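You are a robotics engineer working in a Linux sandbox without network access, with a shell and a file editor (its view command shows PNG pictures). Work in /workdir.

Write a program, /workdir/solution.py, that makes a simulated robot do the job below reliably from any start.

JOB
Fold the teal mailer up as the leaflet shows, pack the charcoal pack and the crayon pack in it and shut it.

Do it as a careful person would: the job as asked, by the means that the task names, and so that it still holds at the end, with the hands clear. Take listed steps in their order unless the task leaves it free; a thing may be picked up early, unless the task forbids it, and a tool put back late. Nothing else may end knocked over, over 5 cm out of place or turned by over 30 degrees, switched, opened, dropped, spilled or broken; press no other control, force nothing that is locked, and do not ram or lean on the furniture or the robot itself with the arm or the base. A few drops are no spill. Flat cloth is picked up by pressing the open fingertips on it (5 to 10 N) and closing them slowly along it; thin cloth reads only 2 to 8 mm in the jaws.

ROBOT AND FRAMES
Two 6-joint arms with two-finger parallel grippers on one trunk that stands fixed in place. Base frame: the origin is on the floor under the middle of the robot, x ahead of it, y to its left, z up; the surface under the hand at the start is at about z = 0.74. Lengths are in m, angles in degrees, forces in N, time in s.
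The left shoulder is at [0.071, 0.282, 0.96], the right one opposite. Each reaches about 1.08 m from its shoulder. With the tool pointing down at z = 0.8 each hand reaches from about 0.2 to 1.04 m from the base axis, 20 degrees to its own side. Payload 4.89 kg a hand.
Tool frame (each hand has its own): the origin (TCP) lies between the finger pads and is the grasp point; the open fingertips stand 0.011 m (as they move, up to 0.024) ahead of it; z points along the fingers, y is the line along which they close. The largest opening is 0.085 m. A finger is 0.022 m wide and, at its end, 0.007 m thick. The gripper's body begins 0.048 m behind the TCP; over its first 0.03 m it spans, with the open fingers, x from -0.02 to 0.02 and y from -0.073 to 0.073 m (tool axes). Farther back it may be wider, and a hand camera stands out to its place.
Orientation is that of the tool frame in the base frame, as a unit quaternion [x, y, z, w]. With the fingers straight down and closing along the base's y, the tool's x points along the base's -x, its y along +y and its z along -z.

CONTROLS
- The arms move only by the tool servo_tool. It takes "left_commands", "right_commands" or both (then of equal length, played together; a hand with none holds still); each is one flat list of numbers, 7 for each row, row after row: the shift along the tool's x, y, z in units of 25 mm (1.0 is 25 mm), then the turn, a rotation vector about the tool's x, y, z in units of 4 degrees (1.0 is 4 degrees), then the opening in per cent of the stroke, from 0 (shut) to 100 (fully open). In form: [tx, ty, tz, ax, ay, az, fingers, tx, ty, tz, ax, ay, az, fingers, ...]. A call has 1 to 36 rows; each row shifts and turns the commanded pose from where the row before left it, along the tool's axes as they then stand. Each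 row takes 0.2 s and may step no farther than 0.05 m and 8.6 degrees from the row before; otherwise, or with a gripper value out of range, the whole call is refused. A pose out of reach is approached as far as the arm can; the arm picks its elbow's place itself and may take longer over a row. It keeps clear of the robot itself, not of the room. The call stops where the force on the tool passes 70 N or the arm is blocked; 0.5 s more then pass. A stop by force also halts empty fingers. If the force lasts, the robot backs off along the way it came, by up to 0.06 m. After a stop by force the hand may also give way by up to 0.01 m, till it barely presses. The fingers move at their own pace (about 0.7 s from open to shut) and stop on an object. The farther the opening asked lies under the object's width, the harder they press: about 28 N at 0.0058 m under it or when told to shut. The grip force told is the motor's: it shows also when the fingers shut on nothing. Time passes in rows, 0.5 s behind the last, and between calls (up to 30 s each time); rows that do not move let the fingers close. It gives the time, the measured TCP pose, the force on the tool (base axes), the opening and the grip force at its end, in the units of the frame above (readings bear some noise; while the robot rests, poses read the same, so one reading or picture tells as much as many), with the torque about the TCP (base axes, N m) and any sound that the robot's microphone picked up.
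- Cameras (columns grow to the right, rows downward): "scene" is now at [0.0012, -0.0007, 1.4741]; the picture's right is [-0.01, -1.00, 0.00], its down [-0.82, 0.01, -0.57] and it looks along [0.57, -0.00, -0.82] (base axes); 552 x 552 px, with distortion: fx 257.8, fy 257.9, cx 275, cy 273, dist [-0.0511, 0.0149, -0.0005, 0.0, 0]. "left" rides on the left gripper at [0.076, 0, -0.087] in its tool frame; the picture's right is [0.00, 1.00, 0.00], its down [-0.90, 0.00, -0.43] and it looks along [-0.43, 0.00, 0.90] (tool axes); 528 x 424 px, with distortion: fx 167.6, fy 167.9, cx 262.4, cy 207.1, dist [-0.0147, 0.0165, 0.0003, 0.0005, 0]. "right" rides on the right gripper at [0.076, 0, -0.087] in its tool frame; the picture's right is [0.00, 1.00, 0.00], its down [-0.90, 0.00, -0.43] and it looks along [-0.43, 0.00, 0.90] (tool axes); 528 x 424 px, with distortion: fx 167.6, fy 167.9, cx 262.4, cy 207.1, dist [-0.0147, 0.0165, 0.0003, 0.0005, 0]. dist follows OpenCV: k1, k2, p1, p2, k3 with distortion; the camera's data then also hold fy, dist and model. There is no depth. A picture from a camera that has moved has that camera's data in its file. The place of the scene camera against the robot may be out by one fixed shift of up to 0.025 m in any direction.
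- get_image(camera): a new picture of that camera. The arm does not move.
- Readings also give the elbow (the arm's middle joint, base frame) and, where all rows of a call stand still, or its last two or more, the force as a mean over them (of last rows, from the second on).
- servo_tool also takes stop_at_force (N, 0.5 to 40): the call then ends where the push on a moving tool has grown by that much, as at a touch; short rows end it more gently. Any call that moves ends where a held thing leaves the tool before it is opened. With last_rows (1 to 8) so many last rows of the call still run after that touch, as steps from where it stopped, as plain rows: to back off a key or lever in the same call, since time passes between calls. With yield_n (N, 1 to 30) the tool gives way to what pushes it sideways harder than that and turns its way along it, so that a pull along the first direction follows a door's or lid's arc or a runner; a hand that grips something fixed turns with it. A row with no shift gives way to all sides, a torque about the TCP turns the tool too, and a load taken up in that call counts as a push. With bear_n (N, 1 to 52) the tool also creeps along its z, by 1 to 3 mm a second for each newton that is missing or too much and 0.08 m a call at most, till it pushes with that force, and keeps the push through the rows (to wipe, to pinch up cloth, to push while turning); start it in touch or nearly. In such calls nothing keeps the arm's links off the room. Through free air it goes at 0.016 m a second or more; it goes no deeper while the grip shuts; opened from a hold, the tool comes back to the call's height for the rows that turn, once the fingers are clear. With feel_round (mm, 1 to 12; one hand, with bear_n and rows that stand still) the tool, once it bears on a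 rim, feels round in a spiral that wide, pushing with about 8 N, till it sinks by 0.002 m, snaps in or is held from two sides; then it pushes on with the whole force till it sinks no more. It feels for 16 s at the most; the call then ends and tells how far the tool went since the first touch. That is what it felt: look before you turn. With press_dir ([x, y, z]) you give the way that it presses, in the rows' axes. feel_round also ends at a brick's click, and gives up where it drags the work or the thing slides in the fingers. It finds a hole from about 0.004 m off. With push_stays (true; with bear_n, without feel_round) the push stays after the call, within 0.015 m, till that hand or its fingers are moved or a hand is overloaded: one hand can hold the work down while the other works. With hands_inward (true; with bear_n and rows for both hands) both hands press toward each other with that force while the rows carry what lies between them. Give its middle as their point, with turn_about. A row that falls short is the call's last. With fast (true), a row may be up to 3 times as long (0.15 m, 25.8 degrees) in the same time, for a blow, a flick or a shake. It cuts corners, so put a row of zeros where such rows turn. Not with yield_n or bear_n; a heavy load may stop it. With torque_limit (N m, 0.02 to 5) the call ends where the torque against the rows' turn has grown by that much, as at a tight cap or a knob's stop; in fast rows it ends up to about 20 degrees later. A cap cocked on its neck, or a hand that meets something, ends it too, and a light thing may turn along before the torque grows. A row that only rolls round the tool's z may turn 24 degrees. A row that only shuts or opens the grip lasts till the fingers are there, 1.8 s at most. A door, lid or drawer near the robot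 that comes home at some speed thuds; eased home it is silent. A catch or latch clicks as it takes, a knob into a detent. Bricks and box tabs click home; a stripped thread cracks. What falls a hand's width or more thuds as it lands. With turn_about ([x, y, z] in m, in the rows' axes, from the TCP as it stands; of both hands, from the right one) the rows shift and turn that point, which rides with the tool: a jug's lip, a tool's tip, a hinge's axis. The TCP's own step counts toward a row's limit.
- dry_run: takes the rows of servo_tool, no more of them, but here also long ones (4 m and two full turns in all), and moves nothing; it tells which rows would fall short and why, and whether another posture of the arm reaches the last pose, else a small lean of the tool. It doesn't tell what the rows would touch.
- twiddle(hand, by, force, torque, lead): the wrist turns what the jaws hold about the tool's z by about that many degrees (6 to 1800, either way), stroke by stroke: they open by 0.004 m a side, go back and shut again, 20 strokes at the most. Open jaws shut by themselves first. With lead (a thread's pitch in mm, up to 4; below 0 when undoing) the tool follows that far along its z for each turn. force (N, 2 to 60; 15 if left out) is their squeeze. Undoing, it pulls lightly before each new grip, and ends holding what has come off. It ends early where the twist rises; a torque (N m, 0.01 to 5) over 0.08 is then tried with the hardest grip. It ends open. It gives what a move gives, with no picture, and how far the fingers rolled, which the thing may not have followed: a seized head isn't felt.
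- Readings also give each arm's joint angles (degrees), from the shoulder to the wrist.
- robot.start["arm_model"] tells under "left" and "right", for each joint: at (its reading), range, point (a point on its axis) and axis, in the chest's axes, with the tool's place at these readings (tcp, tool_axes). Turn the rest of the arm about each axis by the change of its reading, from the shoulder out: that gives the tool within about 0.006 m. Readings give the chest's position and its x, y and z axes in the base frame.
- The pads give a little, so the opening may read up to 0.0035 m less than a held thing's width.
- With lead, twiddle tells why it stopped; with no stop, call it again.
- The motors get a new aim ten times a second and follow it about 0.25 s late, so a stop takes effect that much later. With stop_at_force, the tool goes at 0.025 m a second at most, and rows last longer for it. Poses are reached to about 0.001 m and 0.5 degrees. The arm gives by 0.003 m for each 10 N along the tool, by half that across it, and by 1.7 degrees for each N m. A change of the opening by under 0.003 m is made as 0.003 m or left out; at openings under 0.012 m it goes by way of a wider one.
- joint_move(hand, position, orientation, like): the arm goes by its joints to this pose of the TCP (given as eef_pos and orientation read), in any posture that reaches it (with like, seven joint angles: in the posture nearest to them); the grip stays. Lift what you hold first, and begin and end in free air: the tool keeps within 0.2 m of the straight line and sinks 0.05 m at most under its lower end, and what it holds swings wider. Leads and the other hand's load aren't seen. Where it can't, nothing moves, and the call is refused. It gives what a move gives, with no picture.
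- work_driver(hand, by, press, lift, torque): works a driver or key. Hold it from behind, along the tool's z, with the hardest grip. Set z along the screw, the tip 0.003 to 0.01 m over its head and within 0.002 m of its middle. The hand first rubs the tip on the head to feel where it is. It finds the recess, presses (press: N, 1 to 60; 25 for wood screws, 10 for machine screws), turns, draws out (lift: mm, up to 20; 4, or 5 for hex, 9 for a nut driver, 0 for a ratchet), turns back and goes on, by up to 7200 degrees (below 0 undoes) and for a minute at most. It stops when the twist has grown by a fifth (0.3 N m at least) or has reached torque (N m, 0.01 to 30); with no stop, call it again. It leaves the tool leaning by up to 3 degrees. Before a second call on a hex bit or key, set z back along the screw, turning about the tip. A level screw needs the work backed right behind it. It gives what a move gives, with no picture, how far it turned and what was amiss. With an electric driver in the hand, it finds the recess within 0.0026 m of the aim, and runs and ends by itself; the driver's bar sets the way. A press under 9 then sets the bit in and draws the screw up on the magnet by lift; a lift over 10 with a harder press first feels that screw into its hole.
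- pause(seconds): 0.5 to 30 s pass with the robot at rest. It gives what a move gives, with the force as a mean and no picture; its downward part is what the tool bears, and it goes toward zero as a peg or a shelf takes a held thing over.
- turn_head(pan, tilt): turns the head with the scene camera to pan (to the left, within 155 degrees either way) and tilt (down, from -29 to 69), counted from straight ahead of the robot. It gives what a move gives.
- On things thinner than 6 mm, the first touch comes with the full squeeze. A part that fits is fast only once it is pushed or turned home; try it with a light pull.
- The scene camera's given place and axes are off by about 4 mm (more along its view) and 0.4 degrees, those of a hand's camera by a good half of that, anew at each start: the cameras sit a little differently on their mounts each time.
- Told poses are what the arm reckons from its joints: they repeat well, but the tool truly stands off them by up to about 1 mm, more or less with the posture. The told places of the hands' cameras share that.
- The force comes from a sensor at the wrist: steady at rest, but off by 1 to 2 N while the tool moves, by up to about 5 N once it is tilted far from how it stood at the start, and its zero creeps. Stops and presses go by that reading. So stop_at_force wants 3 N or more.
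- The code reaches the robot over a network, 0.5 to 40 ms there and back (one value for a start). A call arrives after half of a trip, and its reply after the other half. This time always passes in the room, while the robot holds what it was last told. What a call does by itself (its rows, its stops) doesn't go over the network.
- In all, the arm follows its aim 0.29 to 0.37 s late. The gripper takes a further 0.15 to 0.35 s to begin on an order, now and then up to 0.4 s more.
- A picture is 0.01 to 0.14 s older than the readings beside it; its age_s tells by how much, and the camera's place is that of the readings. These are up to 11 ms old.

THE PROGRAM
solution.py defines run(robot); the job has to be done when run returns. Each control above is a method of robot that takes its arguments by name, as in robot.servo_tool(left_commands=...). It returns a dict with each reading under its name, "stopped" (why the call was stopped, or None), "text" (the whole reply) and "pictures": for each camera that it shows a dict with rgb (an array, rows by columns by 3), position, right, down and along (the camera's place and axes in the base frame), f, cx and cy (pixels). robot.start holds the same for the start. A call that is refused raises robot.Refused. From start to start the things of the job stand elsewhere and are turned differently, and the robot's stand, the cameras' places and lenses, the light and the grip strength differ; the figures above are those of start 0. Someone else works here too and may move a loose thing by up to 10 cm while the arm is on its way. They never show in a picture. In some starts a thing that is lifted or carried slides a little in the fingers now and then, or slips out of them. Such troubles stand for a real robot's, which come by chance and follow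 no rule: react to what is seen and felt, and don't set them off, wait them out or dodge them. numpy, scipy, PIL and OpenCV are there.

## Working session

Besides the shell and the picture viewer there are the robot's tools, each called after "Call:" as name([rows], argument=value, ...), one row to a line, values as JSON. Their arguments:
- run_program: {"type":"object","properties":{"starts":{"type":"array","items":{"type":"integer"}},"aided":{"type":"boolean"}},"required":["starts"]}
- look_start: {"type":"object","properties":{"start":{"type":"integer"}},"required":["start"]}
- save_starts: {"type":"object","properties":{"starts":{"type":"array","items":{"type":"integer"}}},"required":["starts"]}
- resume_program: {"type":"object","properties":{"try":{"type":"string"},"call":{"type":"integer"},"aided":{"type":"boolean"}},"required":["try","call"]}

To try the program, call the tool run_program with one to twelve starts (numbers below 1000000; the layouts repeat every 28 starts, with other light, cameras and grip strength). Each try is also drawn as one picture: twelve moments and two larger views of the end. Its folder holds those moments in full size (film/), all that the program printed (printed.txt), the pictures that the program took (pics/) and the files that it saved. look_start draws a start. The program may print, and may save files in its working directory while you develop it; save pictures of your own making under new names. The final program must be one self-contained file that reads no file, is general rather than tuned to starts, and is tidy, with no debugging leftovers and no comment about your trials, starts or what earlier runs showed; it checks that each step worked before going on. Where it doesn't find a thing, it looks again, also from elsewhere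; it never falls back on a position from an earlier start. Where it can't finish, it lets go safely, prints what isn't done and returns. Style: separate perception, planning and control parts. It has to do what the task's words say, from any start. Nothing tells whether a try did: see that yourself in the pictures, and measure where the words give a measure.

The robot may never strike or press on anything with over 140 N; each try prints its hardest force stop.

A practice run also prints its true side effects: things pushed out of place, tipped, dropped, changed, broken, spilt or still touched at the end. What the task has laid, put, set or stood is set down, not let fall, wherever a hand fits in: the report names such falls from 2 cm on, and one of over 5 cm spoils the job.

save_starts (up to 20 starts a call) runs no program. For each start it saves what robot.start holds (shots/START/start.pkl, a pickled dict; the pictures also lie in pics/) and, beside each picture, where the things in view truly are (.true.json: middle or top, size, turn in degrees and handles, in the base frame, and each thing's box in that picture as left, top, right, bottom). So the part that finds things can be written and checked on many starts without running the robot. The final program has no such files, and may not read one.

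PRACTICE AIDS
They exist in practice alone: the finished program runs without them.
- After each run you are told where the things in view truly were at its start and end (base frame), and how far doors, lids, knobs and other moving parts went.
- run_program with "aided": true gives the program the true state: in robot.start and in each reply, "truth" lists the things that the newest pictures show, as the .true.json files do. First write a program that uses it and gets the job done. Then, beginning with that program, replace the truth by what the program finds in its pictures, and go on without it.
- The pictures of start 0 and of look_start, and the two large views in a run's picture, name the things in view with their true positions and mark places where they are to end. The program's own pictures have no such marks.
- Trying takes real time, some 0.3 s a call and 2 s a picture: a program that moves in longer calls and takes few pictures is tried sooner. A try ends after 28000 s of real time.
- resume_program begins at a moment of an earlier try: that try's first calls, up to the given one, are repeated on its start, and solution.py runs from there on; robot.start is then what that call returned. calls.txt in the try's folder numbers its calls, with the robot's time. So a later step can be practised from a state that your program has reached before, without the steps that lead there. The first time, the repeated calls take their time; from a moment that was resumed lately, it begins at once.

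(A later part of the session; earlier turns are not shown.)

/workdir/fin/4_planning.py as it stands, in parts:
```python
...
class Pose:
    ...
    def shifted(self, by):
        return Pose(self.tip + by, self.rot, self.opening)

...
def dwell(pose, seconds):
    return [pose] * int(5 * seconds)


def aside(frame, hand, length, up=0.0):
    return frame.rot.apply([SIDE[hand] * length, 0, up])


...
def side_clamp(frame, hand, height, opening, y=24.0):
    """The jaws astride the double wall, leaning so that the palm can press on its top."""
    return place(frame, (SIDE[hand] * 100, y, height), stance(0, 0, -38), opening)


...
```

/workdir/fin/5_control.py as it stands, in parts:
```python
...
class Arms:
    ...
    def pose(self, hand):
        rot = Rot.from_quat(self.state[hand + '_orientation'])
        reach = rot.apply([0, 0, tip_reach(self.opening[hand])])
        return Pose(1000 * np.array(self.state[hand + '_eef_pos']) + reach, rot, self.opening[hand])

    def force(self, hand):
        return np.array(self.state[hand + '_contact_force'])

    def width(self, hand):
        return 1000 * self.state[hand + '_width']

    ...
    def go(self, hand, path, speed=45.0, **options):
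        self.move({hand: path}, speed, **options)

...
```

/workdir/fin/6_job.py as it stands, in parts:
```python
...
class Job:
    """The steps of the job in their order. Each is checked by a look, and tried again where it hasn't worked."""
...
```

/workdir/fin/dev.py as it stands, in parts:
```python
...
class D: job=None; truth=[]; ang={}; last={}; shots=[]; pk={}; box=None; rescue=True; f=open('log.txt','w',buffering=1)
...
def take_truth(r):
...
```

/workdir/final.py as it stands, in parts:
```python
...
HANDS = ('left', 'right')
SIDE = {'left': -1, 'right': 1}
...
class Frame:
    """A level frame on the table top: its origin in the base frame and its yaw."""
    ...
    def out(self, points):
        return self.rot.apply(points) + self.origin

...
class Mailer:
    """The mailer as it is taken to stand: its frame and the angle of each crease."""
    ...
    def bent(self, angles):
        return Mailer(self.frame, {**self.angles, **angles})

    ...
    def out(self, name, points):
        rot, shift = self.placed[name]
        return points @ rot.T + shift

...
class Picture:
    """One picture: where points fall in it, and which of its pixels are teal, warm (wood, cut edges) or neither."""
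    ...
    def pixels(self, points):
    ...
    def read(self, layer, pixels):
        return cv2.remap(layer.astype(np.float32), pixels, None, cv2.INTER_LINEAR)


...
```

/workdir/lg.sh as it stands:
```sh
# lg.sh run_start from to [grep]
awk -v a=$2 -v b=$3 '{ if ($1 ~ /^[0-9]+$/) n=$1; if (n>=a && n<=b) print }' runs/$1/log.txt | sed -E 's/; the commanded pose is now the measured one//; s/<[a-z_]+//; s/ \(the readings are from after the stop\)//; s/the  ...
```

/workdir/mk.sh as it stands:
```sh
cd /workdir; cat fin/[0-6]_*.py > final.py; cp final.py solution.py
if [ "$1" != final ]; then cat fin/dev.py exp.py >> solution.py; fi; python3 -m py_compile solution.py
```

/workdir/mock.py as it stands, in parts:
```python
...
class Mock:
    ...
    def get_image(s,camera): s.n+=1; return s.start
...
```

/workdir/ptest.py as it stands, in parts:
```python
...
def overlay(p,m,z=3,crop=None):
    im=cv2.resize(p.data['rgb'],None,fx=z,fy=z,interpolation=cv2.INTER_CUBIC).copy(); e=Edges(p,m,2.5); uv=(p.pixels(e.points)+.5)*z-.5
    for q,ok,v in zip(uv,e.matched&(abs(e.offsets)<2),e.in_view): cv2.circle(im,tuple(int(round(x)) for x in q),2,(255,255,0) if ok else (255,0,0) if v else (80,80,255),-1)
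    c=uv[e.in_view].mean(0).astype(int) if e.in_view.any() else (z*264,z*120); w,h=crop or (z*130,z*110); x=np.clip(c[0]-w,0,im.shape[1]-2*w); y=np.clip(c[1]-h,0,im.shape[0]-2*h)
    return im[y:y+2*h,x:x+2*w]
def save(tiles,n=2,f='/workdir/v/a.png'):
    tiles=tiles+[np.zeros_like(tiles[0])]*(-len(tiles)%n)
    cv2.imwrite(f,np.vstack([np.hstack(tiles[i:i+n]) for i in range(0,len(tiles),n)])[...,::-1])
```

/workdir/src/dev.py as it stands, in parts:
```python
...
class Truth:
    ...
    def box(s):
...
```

View /workdir/runs/055_start21/film.png

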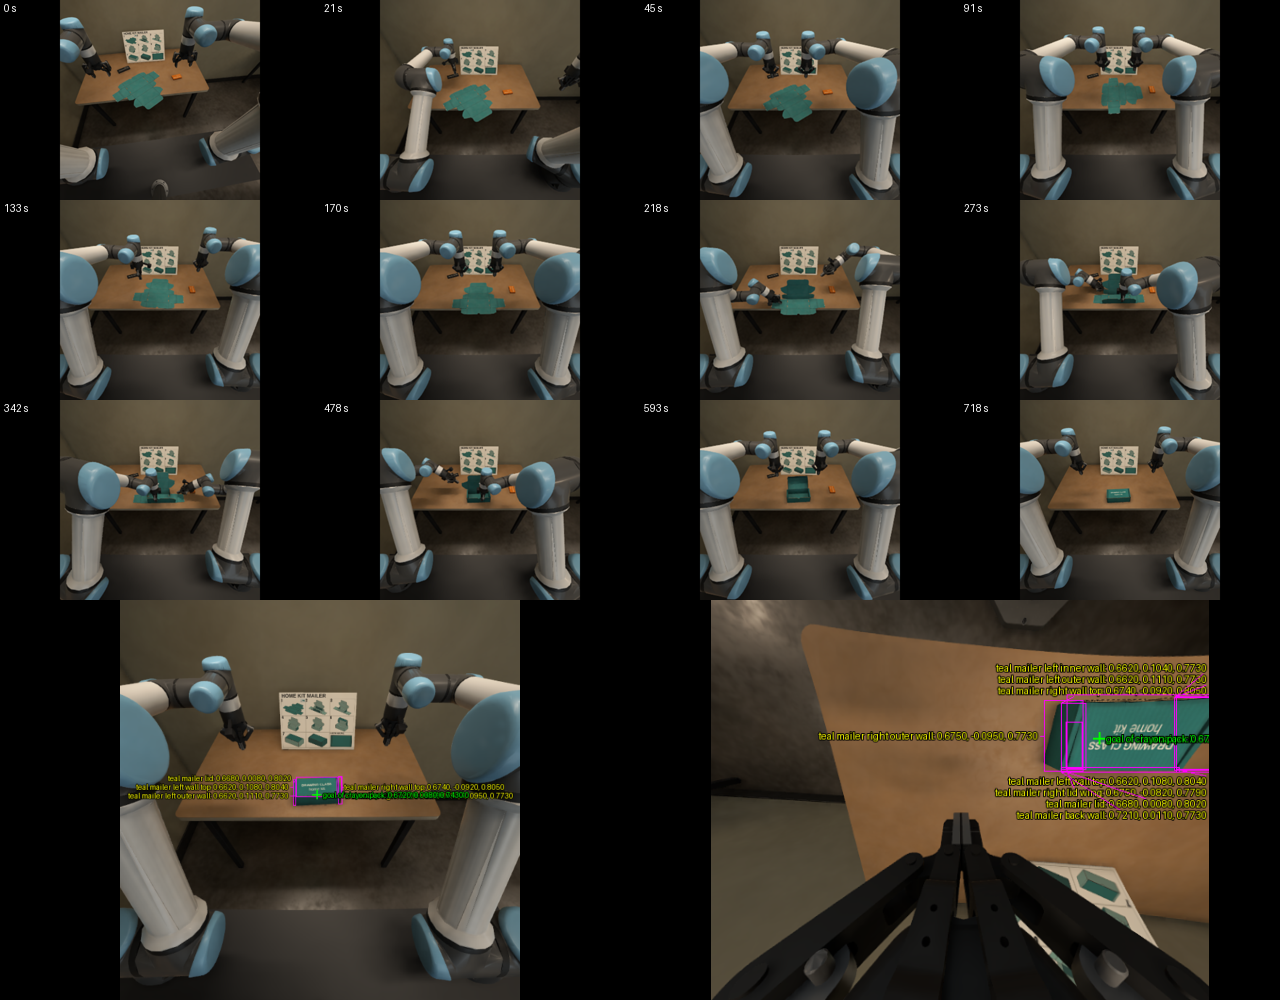

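```bash
cd /workdir && grep -B3 -A2 RESCUED runs/055_start23/log.txt | cut -c1-220; echo; for r in 9 21 23 24; do echo == $r; grep SEE runs/055_start$r/log.txt | awk '{print}' | sed -E 's/ +/ /g' | grep -E "[A-Z]+[+-][0-9]+" | cut -c1-120 | head -20; done
```

```text
186 421s make_side:34 L[-101 -10 89]F2w30 |[-0.2 1.6 -0.3]   
187 424s withdraw:2<make_side L[-169 56 219]F1w0 |[ 0.1 1.7 -0.4]   
188 424s look:3<make_side L[-169 56 219]F1w0 |[ 0.1 1.7 -0.4]   
  SEE 189 left [104   4] LOW=91 LWT=-5 LIW=62 err[-0.5 -0.   0. ] LWT-74 LIW-47 RESCUED
190 428s make_side:23 L[-90 -10 96]F2w49 |[-0.1 -0.1 0.1]   
191 432s make_side:24 L[-90 24 24]F1w49 |[-0.1 -0.1 0.1]   
--
198 448s make_side:34 L[-100 -12 88]F2w30 |[ 0.3 -0.9 0.2]   
199 450s withdraw:2<make_side L[-169 55 220]F1w0 |[ 0.3 -0.8 0.1]   
200 451s look:3<make_side L[-169 55 220]F1w0 |[ 0.3 -0.8 0.1]   
  SEE 201 left [102   5] LOW=90 LWT=-4 LIW=68 err[-0.3  0.5  0. ] LWT-73 LIW-41 RESCUED
202 455s make_side:23 L[-90 -10 96]F2w51 |[ 0.1 -0.1 0.1]   
203 459s make_side:24 L[-90 24 24]F1w50 |[ 0.1 -0.1 0.1]   

== 9
 SEE 200 left [97 2] err[-0.2 -0.5 0.3] LWT-5 LIW+5
 SEE 208 left [98 5] LW=94 err[ 1.3 -1.3 0.1] LWT-5 LIW+4
 SEE 212 left [124 5] err[ 0.9 -1.1 0.1] LWT-5 LIW+4
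 SEE 218 right [95 2] err[-0.4 -0.3 -0.1] LWT-5 LIW+4
 SEE 226 right [100 4] RW=96 err[-1.3 -1.1 -0.4] LWT-5 LIW+4
 SEE 235 right [111 44] L=-33 T=75 err[-1.6 -0.8 0. ] LWT-5 LIW+4
 SEE 239 left [133 23] err[ 0.7 -1.7 -0.4] LWT-5 LIW+4
 SEE 256 left [135 22] err[ 0.6 -1.3 -0.2] LWT-5 LIW+4
 SEE 264 left [135 16] err[ 0.9 -1.4 -0.1] LWT-5 LIW+4
 SEE 273 right [135 47] err[-1.4 -0.9 -0. ] LWT-5 LIW+4
 SEE 288 right [136 0] L=90 err[-1.1 -1.7 -0.1] LWT-5 LIW+4 LW-4 RW-5
== 21
 SEE 321 right [136 0] L=88 err[ 1.5 -0.8 0.5] LW-5 RW-4
== 23
 SEE 189 left [104 4] LOW=91 LWT=-5 LIW=62 err[-0.5 -0. 0. ] LWT-74 LIW-47 RESCUED
 SEE 201 left [102 5] LOW=90 LWT=-4 LIW=68 err[-0.3 0.5 0. ] LWT-73 LIW-41 RESCUED
 SEE 210 left [82 9] err[ 0.1 0.3 -0. ] LWT-4
 SEE 298 right [137 0] L=90 err[-0.8 -1.3 -0. ] LW-4
== 24
 SEE 173 left [91 4] err[-0. -0.4 -0.1] LWT-4
 SEE 181 left [94 4] LW=94 err[ 1.3 -1. -0.1] LWT-4
 SEE 185 left [118 4] err[ 0.8 -1.2 -0.2] LWT-4
 SEE 191 right [103 2] err[ 0.9 -0.3 0.3] LWT-4
 SEE 199 right [109 5] RW=93 err[-0.6 -1.3 -0.3] LWT-4
```

```bash
cd /workdir && for r in 9 21 23 24; do echo == $r; ./lg.sh 055_start$r 0 400 'shut_lid|hold_down' | tail -n 9 | cut -c1-150; grep SEE runs/055_start$r/log.txt | tail -n 1; done; cat t5.py | head -40
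```

```text
== 9
278 shut_lid:5 L[-109 -15 62]F25w0 |[1.5 0.5 -0.2] 
279 shut_lid:6 R[-30 81 236]F1w85 |[1.5 1.1 -0.] 
280 shut_lid:7 R[-30 81 142]F1w85 |[1.5 1.4 0.1] 
281 shut_lid:8 R[-31 -14 127]F2w45 BW=91 L=36 T=90 |[1.5 0.5 -0.2] 
282 shut_lid:8 R[-31 -29 85]F2w35 L=65 T=114 |[1.5 0.5 -0.2] 
283 shut_lid:11 R[-31 -62 55]F7w71 L=91 T=88 |[1.5 0.5 -0.2] 
284 shut_lid:13 R[-32 -62 155]F2w70 |[1.5 0.5 -0.2] 
285 shut_lid:14 L[-108 -17 119]F1w0 |[1.5 0.5 -0.2] 
286 shut_lid:15 L[-167 55 217]F0w0 R[170 56 219]F0w0 |[1.4 0.9 0.] 
  SEE 288 right [136   0] L=90 err[-1.1 -1.7 -0.1] LWT-5 LIW+4 LW-4 RW-5
== 21
311 shut_lid:5 L[-108 -15 63]F24w0 |[-1.5 0.3 -0.6] 
312 shut_lid:6 R[-29 83 235]F1w85 |[-1.5 0.3 -0.6] 
313 shut_lid:7 R[-30 83 140]F1w85 |[-1.5 0.3 -0.6] 
314 shut_lid:8 R[-30 -14 126]F1w44 L=37 T=89 |[-1.2 -0. -0.8] 
315 shut_lid:8 R[-30 -29 85]F4w35 L=66 T=114 |[-1.2 -0. -0.8] 
316 shut_lid:11 R[-31 -61 55]F8w72 L=91 T=88 |[-1.2 -0. -0.8] 
317 shut_lid:13 R[-32 -60 155]F1w71 |[-1.2 -0.1 -1.] 
318 shut_lid:14 L[-107 -16 121]F0w0 |[-1.2 -0. -0.8] 
319 shut_lid:15 L[-171 56 219]F1w0 R[169 55 219]F1w0 |[-1.3 -0.1 -0.8] 
  SEE 321 right [136   0] L=88 err[ 1.5 -0.8  0.5] LW-5 RW-4
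== 23
288 shut_lid:5 L[-109 -14 62]F24w0 |[0.9 0.9 0.] 
289 shut_lid:6 R[-30 82 234]F1w85 |[0.9 0.9 0.] 
290 shut_lid:7 R[-30 81 139]F1w85 |[0.9 0.9 0.] 
291 shut_lid:8 R[-31 -15 125]F4w45 L=38 T=90 |[0.9 0.9 0.] 
292 shut_lid:8 R[-31 -30 83]F3w36 L=67 T=112 |[0.9 0.9 0.] 
293 shut_lid:11 R[-31 -62 54]F11w73 L=91 T=88 |[0.9 0.9 0.] 
294 shut_lid:13 R[-31 -62 153]F1w71 |[0.9 0.9 0.] 
295 shut_lid:14 L[-108 -15 119]F2w0 |[0.9 0.9 0.] 
296 shut_lid:15 L[-170 56 218]F1w0 R[169 55 220]F1w0 |[0.9 0.6 -0.3] 
  SEE 298 right [137   0] L=90 err[-0.8 -1.3 -0. ] LW-4
== 24
269 shut_lid:6 R[-29 85 235]F1w85 |[0.4 0.4 0.3] 
270 shut_lid:7 R[-30 84 139]F1w85 |[0.4 0.4 0.3] 
271 shut_lid:8 R[-31 -14 126]F2w45 L=37 T=90 |[0.7 0.3 0.2] 
272 shut_lid:8 R[-30 -18 112]F3w36 L=46 T=112 |[0.7 0.3 0.2] stopped in row 9 (right hand): the held thing left the tool 
273 shut_lid:8 R[-30 -30 83]F4w36 L=66 |[0.7 0.3 0.2] 
274 shut_lid:11 R[-30 -62 55]F11w71 L=91 T=88 |[0.7 0.3 0.2] 
275 shut_lid:13 R[-30 -62 154]F1w70 |[0.7 0.3 0.2] 
276 shut_lid:14 L[-108 -16 118]F2w0 |[0.7 0.3 0.2] 
277 shut_lid:15 L[-170 56 219]F1w0 R[170 55 219]F2w0 |[0.4 0.3 0.2] 
  SEE 279 right [136   0] L=88 err[-0.1 -1.  -0.3] 
exec(open('ptest.py').read())
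import json
_b=best_cover; last=[0]
def best_cover(*a):
    r=_b(*a); last[0]=r; return r
data=[]
for n in range(0,32):
    s=pickle.load(open(f'shots/{n}/start.pkl','rb'))
    for cam in ('scene','left','right'):
        TR=json.load(open(glob.glob(f'shots/{n}/pics/*{cam}.true.json')[0])); TR=TR if isinstance(TR,list) else [v for v in TR.values() if isinstance(v,list)][0]
        if cam=='scene': T={t['name']:t for t in TR}
        data+=[(f'{n}{cam[0]}',cam,s['pictures'][cam],np.zeros(6),T,{t['name'] for t in TR})]
for r in ('048_start0','048_start9','048_start21','050_start24','050_start15'):
    for s in pickle.load(open(f'runs/{r}/shots.pkl','rb')):
        if 'find' in s: data+=[(r[9:]+'#%d'%s['n'],s['cam'],s['pic'],s['mount'],s['packs'],{f[0] for f in s['find']})]
def variant(p,k):
    red,green,blue=cv2.split(cv2.GaussianBlur(p.data['rgb'].astype(np.float32),(0,0),0.7))
    if k: p.wood=p.warm&(red-blue>k[0]*np.percentile(np.r_[(red-blue)[p.warm],60],k[1])); p.drab=~p.wood&~p.teal
for k in eval(sys.argv[1]):
    good=[];false=[];E=[]
    for tag,cam,pic,mount,T,seen in data:
        name=sys.argv[2]+' pack'
        if name not in T or (cam!='scene' and name not in seen): continue
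        p=Picture(cam,pic,mount); variant(p,k); t=Frame(np.array(T[name]['centre'])*1000,T[name]['yaw'])
        find_pack(p,name,Frame((750,0),0),640); f,sc=last[0]; e=t.into(f.origin)[:2]
        if np.hypot(*e)<45: good.append((round(sc,2),tag)); E.append((cam!='scene',*np.abs(e),abs(wrap(f.yaw-t.yaw,180))))
        else: false.append((round(sc,2),tag))
    E=np.array(E); print(k,len(good),'good',sorted(good)[:7],'med',np.median([g[0] for g in good]),'\n false',sorted(false)[::-1][:5],'hand err',E[E[:,0]>0,1:].mean(0),E[E[:,0]>0,1:].max(0))
```

```bash
cd /workdir && ./lg.sh 055_start23 140 212 'make_side|SEE|straighten|reach_under' | cut -c1-165; echo; ./lg.sh 055_start9 165 200 'make_side|SEE' | cut -c1-165
```

```text
140 straighten_back_wall:5 R[62 143 168]F3w0 |[0.4 0.3 0.1] 
141 straighten_back_wall:6 R[212 144 229]F2w0 |[0.3 0.2 0.] 
 SEE 143 right [211 13] err[-0. 0.5 -0.3] 
144 reach_under_side:4 L[-30 -56 51]F1w3 R[261 -8 12]F2w0 BW=83 FW=83 LOW=4 |[-2.8 -2.2 -0.4] tilt9 
145 reach_under_side:6 R[216 -9 7]F2w0 |[-3. -2.2 -0.2] tilt9 
146 reach_under_side:7 L[-25 -54 30]F1w3 R[220 -8 18]F1w0 FW=89 LOW=1 RIW=6 ROW=12 RWT=7 |[-1.2 0.4 0.1] tilt1 
147 reach_under_side:8 L[-25 -53 29]F12w3 |[-1.2 0.4 0.1] 
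148 make_side:16 R[112 -10 117]F2w0 RFE=89 ROW=84 |[-1.2 0.4 0.1] 
149 make_side:17 R[90 1 12]F2w30 RBE=89 RIW=71 ROW=89 RWT=89 |[-1.2 0.4 0.1] 
150 make_side:17 R[97 0 15]F4w16 RIW=98 RWT=74 |[-0. 1.2 -0.2] 
151 make_side:20 R[100 25 25]F3w18 RIW=104 RWT=71 |[-0.3 3.2 0.9] 
152 make_side:26 R[99 25 20]F8w10 RIW=109 |[-0.1 2.4 0.6] 
153 make_side:30 R[99 24 16]F50w10 |[-0.3 2.4 0.6] 
154 make_side:31 R[100 25 18]F8w16 |[-0.1 2.4 0.6] 
155 make_side:26 R[100 24 17]F16w10 RIW=103 RWT=77 |[-0.1 2.2 0.4] 
156 make_side:30 R[100 24 15]F51w10 BW=88 RIW=86 RWT=95 |[-0.1 2.2 0.4] click, click 
157 make_side:31 R[101 24 16]F2w16 |[-0.1 2.2 0.4] 
158 make_side:34 R[99 -10 94]F1w30 |[-0.1 2.2 0.4] 
 SEE 161 right [121 5] err[-0.8 0.6 -0.4] 
 SEE 165 right [166 7] err[-1.2 0.2 0.4] 
 SEE 171 left [175 10] err[-0.9 0.3 -0.] 
172 reach_under_side:4 R[29 -54 51]F1w3 L[-261 -10 13]F4w0 |[2.9 0.6 0.2] tilt5 
173 reach_under_side:6 L[-216 -10 8]F4w0 |[2.9 0.6 0.2] tilt5 
174 reach_under_side:7 R[25 -54 30]F2w3 L[-220 -10 18]F5w0 LIW=6 LOW=12 LWT=6 |[0.9 -0.2 -0.] 
175 reach_under_side:8 R[25 -54 29]F10w3 |[1.5 -0.2 -0.2] 
176 make_side:16 L[-111 -10 115]F2w0 LFE=89 LOW=84 |[1.5 -0. -0.4] 
177 make_side:17 L[-90 -0 11]F3w30 LBE=90 LIW=60 LOW=90 LWT=99 |[1.3 0.4 -0.3] 
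178 make_side:17 L[-97 -0 14]F5w17 LIW=98 LWT=74 |[-0.5 0.6 0.3] 
179 make_side:20 L[-99 24 24]F3w17 LIW=101 |[0.1 1.2 -0.3] 
180 make_side:26 L[-98 24 21]F12w13 LIW=106 LWT=70 |[0. 1.6 -0.3] 
181 make_side:30 L[-99 23 16]F50w12 |[0. 1.6 -0.3] 
182 make_side:31 L[-99 25 18]F8w16 |[0. 1.6 -0.3] 
183 make_side:26 L[-100 25 18]F15w11 LIW=109 |[-0.2 1.6 -0.3] 
184 make_side:30 L[-100 24 16]F50w11 |[-0.2 1.6 -0.3] 
185 make_side:31 L[-100 25 18]F7w16 |[-0.2 1.6 -0.3] 
186 make_side:34 L[-101 -10 89]F2w30 |[-0.2 1.6 -0.3] 
 SEE 189 left [104 4] LOW=91 LWT=-5 LIW=62 err[-0.5 -0. 0.] LWT-74 LIW-47 RESCUED
190 make_side:23 L[-90 -10 96]F2w49 |[-0.1 -0.1 0.1] 
191 make_side:24 L[-90 24 24]F1w49 |[-0.1 -0.1 0.1] 
192 make_side:26 L[-99 24 19]F7w11 |[0.1 -0.7 0.1] 
193 make_side:30 L[-99 24 16]F51w11 |[0.3 -0.7 -0.] 
194 make_side:31 L[-100 24 18]F8w16 |[0.3 -0.7 -0.] 
195 make_side:26 L[-99 25 18]F15w11 |[0.3 -0.7 -0.] 
196 make_side:30 L[-99 24 16]F48w10 |[0.3 -0.7 -0.] 
197 make_side:31 L[-99 25 18]F7w16 |[0.3 -0.7 -0.] 
198 make_side:34 L[-100 -12 88]F2w30 |[0.3 -0.9 0.2] 
 SEE 201 left [102 5] LOW=90 LWT=-4 LIW=68 err[-0.3 0.5 0.] LWT-73 LIW-41 RESCUED
202 make_side:23 L[-90 -10 96]F2w51 |[0.1 -0.1 0.1] 
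203 make_side:24 L[-90 24 24]F1w50 |[0.1 -0.1 0.1] 
204 make_side:26 L[-100 24 17]F2w10 LIW=102 LWT=78 |[0.1 -0.1 0.1] 
205 make_side:30 L[-100 23 13]F51w9 LIW=86 LWT=95 |[0.1 -0.1 0.1] click, click 
206 make_side:31 L[-100 25 17]F3w16 |[0.1 0.1 -0.1] 
207 make_side:34 L[-100 -11 89]F2w30 |[0.1 -0.1 0.1] 
 SEE 210 left [82 9] err[0.1 0.3 -0.] LWT-4

165 make_side:16 R[112 -9 117]F2w0 RBE=88 RFE=89 ROW=84 |[-0.9 1.1 0.3] 
166 make_side:17 R[90 0 13]F2w28 RIW=69 ROW=89 RWT=92 |[-0.9 1.1 0.3] 
167 make_side:17 R[98 -0 14]F4w15 RIW=102 RWT=72 |[0.3 1.1 0.1] 
168 make_side:20 R[100 24 24]F5w17 |[0.7 2.1 0.3] 
169 make_side:26 R[100 25 19]F4w10 RWT=79 |[0.7 2.1 0.3] 
170 make_side:30 R[100 24 13]F51w10 BW=88 RIW=86 RWT=95 |[0.7 2.1 0.3] click, click 
171 make_side:31 R[100 25 16]F4w16 |[0.7 1.1 0.3] 
172 make_side:34 R[100 -12 89]F3w30 |[0.7 1.1 0.3] 
 SEE 175 right [109 8] err[-1.4 0.6 -0.2] 
 SEE 179 right [159 8] err[-1.2 -0.1 0.2] 
 SEE 185 left [179 14] err[0.1 -0.5 0.1] 
190 make_side:16 L[-111 -9 116]F2w0 LFE=89 LOW=84 |[3. 1.5 -0.1] 
191 make_side:17 L[-89 -0 11]F4w28 LBE=89 LIW=63 LOW=89 LWT=98 |[2.2 1.5 -0.1] 
192 make_side:17 L[-96 0 15]F5w14 LIW=103 LWT=71 |[1.6 1.3 0.2] 
193 make_side:20 L[-99 24 24]F4w17 LIW=106 |[1.5 3.3 -0.5] 
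194 make_side:26 L[-99 25 18]F6w9 LIW=100 LWT=80 |[1.3 2.7 -0.4] 
195 make_side:30 L[-98 24 13]F51w10 LIW=86 LWT=95 |[1.3 2.7 -0.4] click, click 
196 make_side:31 L[-100 25 17]F4w16 |[0.9 2.7 -0.3] tilt1 
197 make_side:34 L[-101 -12 89]F3w30 |[1.3 2.5 -0.2] 
 SEE 200 left [97 2] err[-0.2 -0.5 0.3] LWT-5 LIW+5
```

```bash
cd /workdir && cat exp_lid.py; sed -n '176,186p' runs/055_start23/calls.txt | cut -c1-140; grep -n "^17[89] \|^18[01] " runs/055_start23/log.txt | cut -c1-200; cat ptest.py; ls runs/055_start23/pics | head -30 | tr '\n' ' '
```

```text
def setup(self):
    take_truth(self.robot.get_image(camera='scene')); take_truth(self.robot.get_image(camera='right'))
    self.box=D.box; self.flat=False
def do(self):
    setup(self); self.arms.opening.update(left=0,right=0); self.arms.aim={h:self.arms.pose(h) for h in HANDS}
    self.fold('right', 'lid', 84, self.shut_lid)
Job.do=do
176 388.4 s servo_tool
177 391.9 s servo_tool
178 399.8 s servo_tool
179 401.8 s servo_tool
180 404.2 s servo_tool
181 406.1 s servo_tool
182 409.1 s servo_tool
183 411.0 s servo_tool
184 412.8 s servo_tool
185 415.9 s servo_tool
186 417.7 s servo_tool
184:178 402s make_side:17 L[-97 -0 14]F5w17 LIW=98 LWT=74 |[-0.5 0.6 0.3]   
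185:179 404s make_side:20 L[-99 24 24]F3w17 LIW=101 |[ 0.1 1.2 -0.3]   
186:180 406s make_side:26 L[-98 24 21]F12w13 LIW=106 LWT=70 |[ 0. 1.6 -0.3]   
187:181 409s make_side:30 L[-99 23 16]F50w12 |[ 0. 1.6 -0.3]   
import pickle,time,sys,glob
for f in ('0_head','1_geometry','2_model','3_perception'): exec(open(f'/workdir/fin/{f}.py').read())
np.set_printoptions(precision=1,suppress=True,linewidth=200)
def tname(n): return n.replace('teal mailer ','').replace('lid wing','wing').replace('tuck flap','tuck')
def truth_mailer(tr,angles=None):
    T={tname(t['name']):t for t in tr}; m=T['teal mailer']; c=np.array(m['centre'])*1000; yaw=m['yaw']; P=[c[:2]];Q=[(0,0)]
    for n,q in (('left outer wall',(-103.3,0)),('right outer wall',(103.3,0)),('front wall',(0,-54)),('back wall',(0,54))):
        if n in T: P.append(np.array(T[n]['pivot'][:2])*1000); Q.append(q)
    P=np.array(P);Q=np.array(Q,float)
    if len(P)>=3:
        p=(P-P.mean(0))@[1,1j]; q=(Q-Q.mean(0))@[1,1j]; y=np.degrees(np.angle((p*q.conj()).sum())); yaw=float(np.clip(yaw+wrap(y-yaw),yaw-.5,yaw+.5))
    o=P.mean(0)-turn('z',yaw).apply([*Q.mean(0),0])[:2]
    return Mailer(Frame(o,yaw),{**(angles or {}),**{n:t['now'] for n,t in T.items() if 'now' in t}})
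def err(m,t): return np.r_[t.frame.into(m.frame.origin)[:2],wrap(m.frame.yaw-t.frame.yaw)]
def overlay(p,m,z=3,crop=None):
    im=cv2.resize(p.data['rgb'],None,fx=z,fy=z,interpolation=cv2.INTER_CUBIC).copy(); e=Edges(p,m,2.5); uv=(p.pixels(e.points)+.5)*z-.5
    for q,ok,v in zip(uv,e.matched&(abs(e.offsets)<2),e.in_view): cv2.circle(im,tuple(int(round(x)) for x in q),2,(255,255,0) if ok else (255,0,0) if v else (80,80,255),-1)
    c=uv[e.in_view].mean(0).astype(int) if e.in_view.any() else (z*264,z*120); w,h=crop or (z*130,z*110); x=np.clip(c[0]-w,0,im.shape[1]-2*w); y=np.clip(c[1]-h,0,im.shape[0]-2*h)
    return im[y:y+2*h,x:x+2*w]
def save(tiles,n=2,f='/workdir/v/a.png'):
    tiles=tiles+[np.zeros_like(tiles[0])]*(-len(tiles)%n)
    cv2.imwrite(f,np.vstack([np.hstack(tiles[i:i+n]) for i in range(0,len(tiles),n)])[...,::-1])
000_left.json 000_left.png 000_right.json 000_right.png 000_scene.json 000_scene.png 003_scene.json 003_scene.png 005_left.json 005_left.png 006_scene.json 006_scene.png 008_right.json 008_right.png 019_right.json 019_right.png 027_right.json 027_right.png 034_right.json 034_right.png 038_left.json 038_left.png 040_left.json 040_left.png 043_left.json 043_left.png 045_left.json 045_left.png 050_right.json 050_right.png 
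```

```bash
cd /workdir && cat > /tmp/p.py <<'EOF'
exec(open('/workdir/ptest.py').read())
S=pickle.load(open('/workdir/runs/055_start23/shots.pkl','rb'))
c=[s for s in S if 'calibrate' in s['where']]
tiles=[]
for s in (c[0],c[4]):
    p=Picture(s['cam'],s['pic'],s['mount']); f=Frame(*s['truth'][:2]); sg=SIDE[s['cam']]
    X,Y=np.meshgrid(np.arange(70,260,.25)*sg,np.arange(70,-70,-.25))
    P=f.out(np.c_[X.ravel(),Y.ravel(),np.full(X.size,3.)]).reshape(*X.shape,3)
    im=cv2.remap(s['pic']['rgb'],p.pixels(P),None,cv2.INTER_CUBIC); im=np.clip(im*1.8,0,255).astype(np.uint8)
    for x in range(80,260,10): cv2.line(im,((x-70)*4,0),((x-70)*4,8 if x%50 else 20),(255,255,255),1)
    tiles.append(im)
save(tiles,2)
s=[s for s in S if s['n']==189][0]; p=Picture(s['cam'],s['pic'],s['mount'])
t=Mailer(Frame(*s['truth'][:2]),s['truth'][2])
save([overlay(p,t,4),overlay(p,t.bent({'left outer wall':91,'left wall top':-5,'left inner wall':62}),4)],2,'/workdir/v/b.png')
EOF
python3 /tmp/p.py
```

```text
(no output)
```

View /workdir/v/a.png

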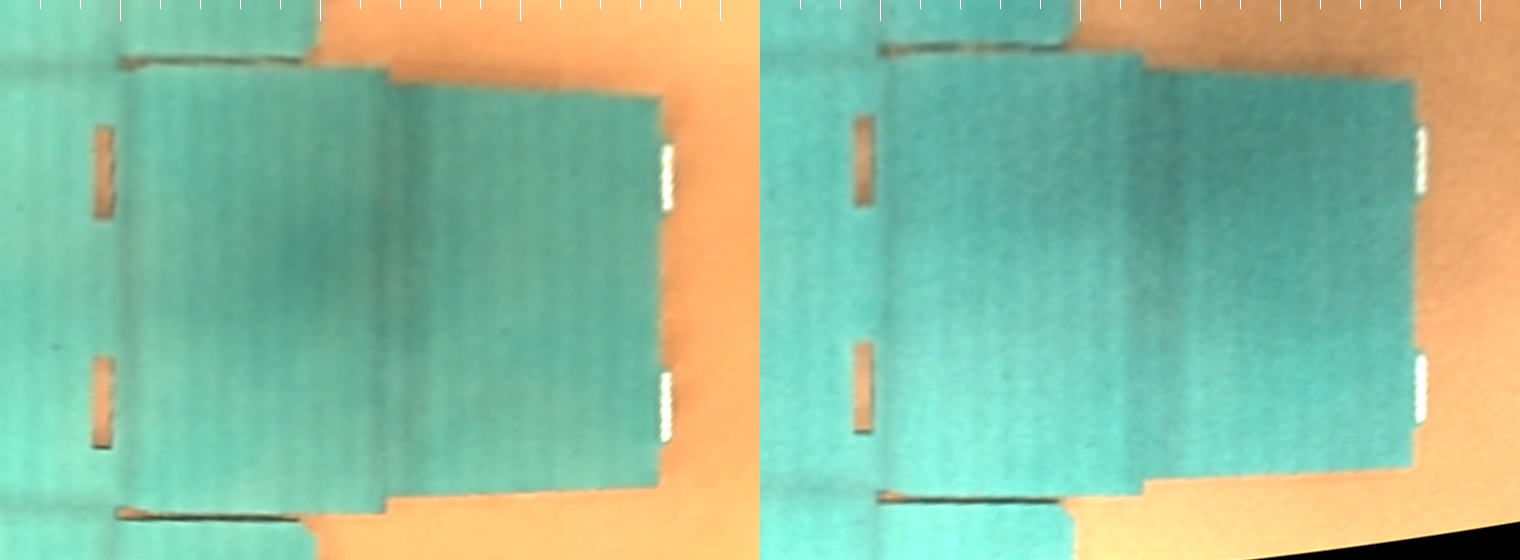

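View /workdir/v/b.png

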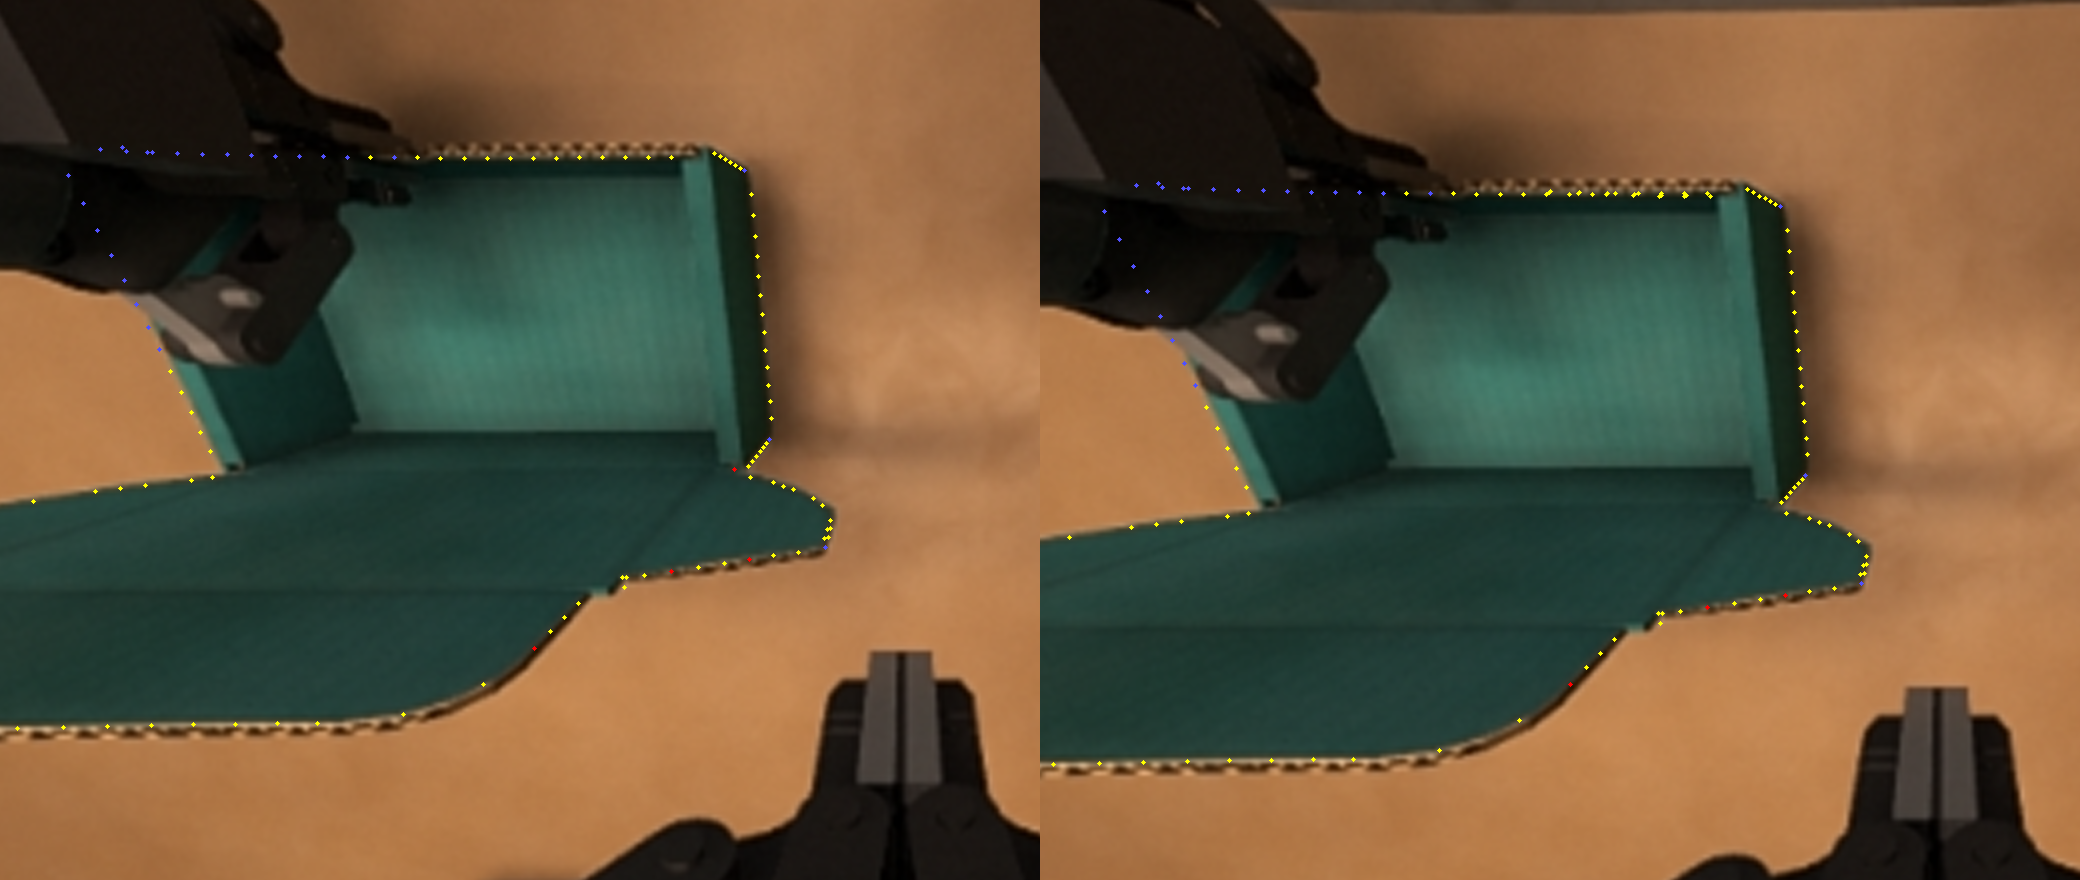

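```bash
cd /workdir && cat > exp.py <<'EOF'
def do(self):
    a=self.arms; take_truth(self.robot.get_image(camera='scene')); take_truth(self.robot.get_image(camera='left'))
    self.box=D.box; self.flat=False; f=self.box.frame; h='left'
    a.opening.update(left=16,right=0); a.aim={k:a.pose(k) for k in HANDS}; a.pressing={'right'}
    def t(tag,z,op,dx=0,y=24,s=1.6):
        a.go(h,dwell(side_clamp(f,h,z,op,y).shifted(aside(f,h,dx)),s))
        A=[D.ang['left '+k] for k in ('outer wall','wall top','inner wall','front ear','back ear')]
        print(tag,(z,op,dx,y),'w%.1f g%.0f'%(a.width(h),a.state['left_gripper_force']),'F',f.rot.inv().apply(a.force(h)),np.array(A),'sum%.1f'%sum(A[:3]),a.state.get('heard') or '')
    t('',26,16); t('',26,8); t('',26,16); t('',26,8,1.5); t('',26,16); t('',26,8,-1.5); t('',26,16); t('',26,0); t('',26,0,1.5); t('',26,0,-1.5); t('',23,0); t('',20,0); t('',15,0); t('',8,0)
Job.do=do
Job.leave=lambda s:None
EOF
bash mk.sh
```

```text
(no output)
```

Call:
resume_program(try="055_start23", call=180, aided=true)

```text
start 23: the program ran to its end; ended at 437 s after 16 calls; force stops 0; side effects: home box front is still touched; home box left side is still touched; home box left inner is still touched; picture: runs/056_start23/film.png
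truly, at the start (base frame, m): teal mailer middle [0.767, 0.049, 0.741], turned -143.0 degrees; charcoal pack middle [0.653, 0.44, 0.748], turned 120.0 degrees; teal mailer inside top [0.769, 0.046, 0.743], turned -143.0 degrees; crayon pack middle [0.657, -0.245, 0.748], turned 90.0 degrees; teal mailer right inner wall middle [0.604, -0.074, 0.741], turned to 0.0 degrees (shut 90.0, open 0.0); teal mailer right wall top middle [0.631, -0.054, 0.741], turned to 0.0 degrees (shut 90.0, open 0.0); teal mailer right back ear middle [0.719, -0.093, 0.741], turned to 0.0 degrees (shut 90.0, open 0.0); teal mailer right outer wall middle [0.659, -0.032, 0.741], turned to -0.0 degrees (shut 90.0, open 0.0); teal mailer right lid wing middle [0.778, -0.156, 0.741], turned to 0.0 degrees (shut 90.0, open 0.0); teal mailer right front ear middle [0.617, 0.041, 0.741], turned to -0.0 degrees (shut 90.0, open 0.0); teal mailer front wall middle [0.715, 0.117, 0.741], turned to 0.0 degrees (shut 90.0, open 0.0); teal mailer back wall middle [0.818, -0.019, 0.741], turned to -0.0 degrees (shut 90.0, open 0.0); teal mailer left front ear middle [0.814, 0.191, 0.741], turned to -0.0 degrees (shut 90.0, open 0.0); teal mailer lid middle [0.869, -0.086, 0.741], turned to -0.0 degrees (shut 90.0, open 0.0)
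truly, at the end (base frame, m): teal mailer middle [0.663, 0.0, 0.741], turned -91.0 degrees; teal mailer inside top [0.667, 0.0, 0.743], turned -91.0 degrees; crayon pack middle [0.658, -0.37, 0.748], turned -180.0 degrees; teal mailer left inner wall middle [0.664, 0.097, 0.774], turned to 98.0 degrees (shut 90.0, open 0.0); teal mailer left outer wall middle [0.664, 0.104, 0.773], turned to 89.8 degrees (shut 90.0, open 0.0); teal mailer left wall top middle [0.664, 0.1, 0.805], turned to 82.4 degrees (shut 90.0, open 0.0); teal mailer front wall middle [0.608, 0.001, 0.773], turned to 89.5 degrees (shut 90.0, open 0.0); teal mailer left front ear middle [0.633, 0.101, 0.772], turned to 89.5 degrees (shut 90.0, open 0.0); teal mailer right front ear middle [0.631, -0.099, 0.772], turned to 89.5 degrees (shut 90.0, open 0.0); teal mailer right inner wall middle [0.662, -0.096, 0.773], turned to 86.0 degrees (shut 90.0, open 0.0); teal mailer left lid wing middle [0.719, 0.115, 0.857], turned to 0.0 degrees (shut 90.0, open 0.0); teal mailer right wall top middle [0.662, -0.1, 0.804], turned to 93.4 degrees (shut 90.0, open 0.0); teal mailer right outer wall middle [0.662, -0.103, 0.773], turned to 89.6 degrees (shut 90.0, open 0.0); teal mailer back wall middle [0.717, 0.0, 0.773], turned to 88.9 degrees (shut 90.0, open 0.0); teal mailer lid middle [0.718, 0.0, 0.857], turned to 0.9 degrees (shut 90.0, open 0.0); teal mailer right lid wing middle [0.717, -0.115, 0.857], turned to 0.0 degrees (shut 90.0, open 0.0)
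truly, parts that move: teal mailer right inner wall turns from 90 (shut) to 0 (open) degrees: 0 at the start, 0 to 109.3 on the way, 86 at the end; teal mailer right wall top turns from 90 (shut) to 0 (open) degrees: 0 at the start, 0 to 94.6 on the way, 93.4 at the end; teal mailer right back ear turns from 90 (shut) to 0 (open) degrees: 0 at the start, -33.6 to 150.5 on the way, 89.5 at the end; teal mailer right outer wall turns from 90 (shut) to 0 (open) degrees: -0 at the start, -0 to 89.9 on the way, 89.6 at the end; teal mailer right lid wing turns from 90 (shut) to 0 (open) degrees: 0 at the start, 0 to 0 on the way, 0 at the end; teal mailer right front ear turns from 90 (shut) to 0 (open) degrees: -0 at the start, -4.3 to 149 on the way, 89.5 at the end; teal mailer front wall turns from 90 (shut) to 0 (open) degrees: 0 at the start, -3.1 to 136.9 on the way, 89.5 at the end; teal mailer back wall turns from 90 (shut) to 0 (open) degrees: -0 at the start, -0.4 to 150.3 on the way, 88.9 at the end
 (26, 16, 0, 24) w17.2 g2 F [ 3.2 -1.5 -2.4] [ 89.4  72.2 101.1  89.4  89.4] sum262.7 
 (26, 8, 0, 24) w10.7 g4 F [ 0.5 -1.9 -1.3] [ 89.9  69.4 109.1  89.5  89.4] sum268.4 
 (26, 16, 0, 24) w16.0 g0 F [-0.9  0.1 -1.4] [ 89.9  69.4 109.2  89.5  89.4] sum268.5 
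 (26, 8, 1.5, 24) w10.1 g3 F [ 3.9 -1.2 -1.3] [ 89.9  69.3 109.5  89.5  89.4] sum268.7 
 (26, 16, 0, 24) w16.0 g0 F [-1.3  0.4 -1.3] [ 89.9  69.3 109.4  89.5  89.4] sum268.6 
 (26, 8, -1.5, 24) w10.5 g3 F [-1.9  1.1 -1.1] [ 89.9  69.3 109.5  89.5  89.4] sum268.7 
 (26, 16, 0, 24) w16.0 g0 F [-0.7  1.  -1.1] [ 89.9  69.3 109.4  89.5  89.4] sum268.6 
 (26, 0, 0, 24) w9.2 g19 F [ 1.6 -0.3 -1.2] [ 90.   70.1 110.   89.5  89.4] sum270.1 
 (26, 0, 1.5, 24) w9.2 g20 F [ 5.  -1.2 -1.1] [ 90.   70.  110.1  89.5  89.4] sum270.1 
 (26, 0, -1.5, 24) w9.2 g20 F [-2.7  1.5 -1.2] [ 90.   70.1 109.9  89.5  89.4] sum270.0 
 (23, 0, 0, 24) w9.2 g20 F [0.6 1.3 4.7] [ 90.   70.2 109.9  89.5  89.4] sum270.1 
 (20, 0, 0, 24) w9.2 g20 F [ 0.1  0.2 10.1] [ 90.   70.4 109.7  89.5  89.4] sum270.1 
 (15, 0, 0, 24) w9.2 g20 F [-1.3 -1.6 18.4] [ 89.8  74.4 105.8  89.5  89.4] sum270.0 
 (8, 0, 0, 24) w9.7 g20 F [-1.2 -0.6 23.2] [89.8 82.4 98.  89.5 89.4] sum270.2 click, click
The mailer is folded, packed and shut.
```

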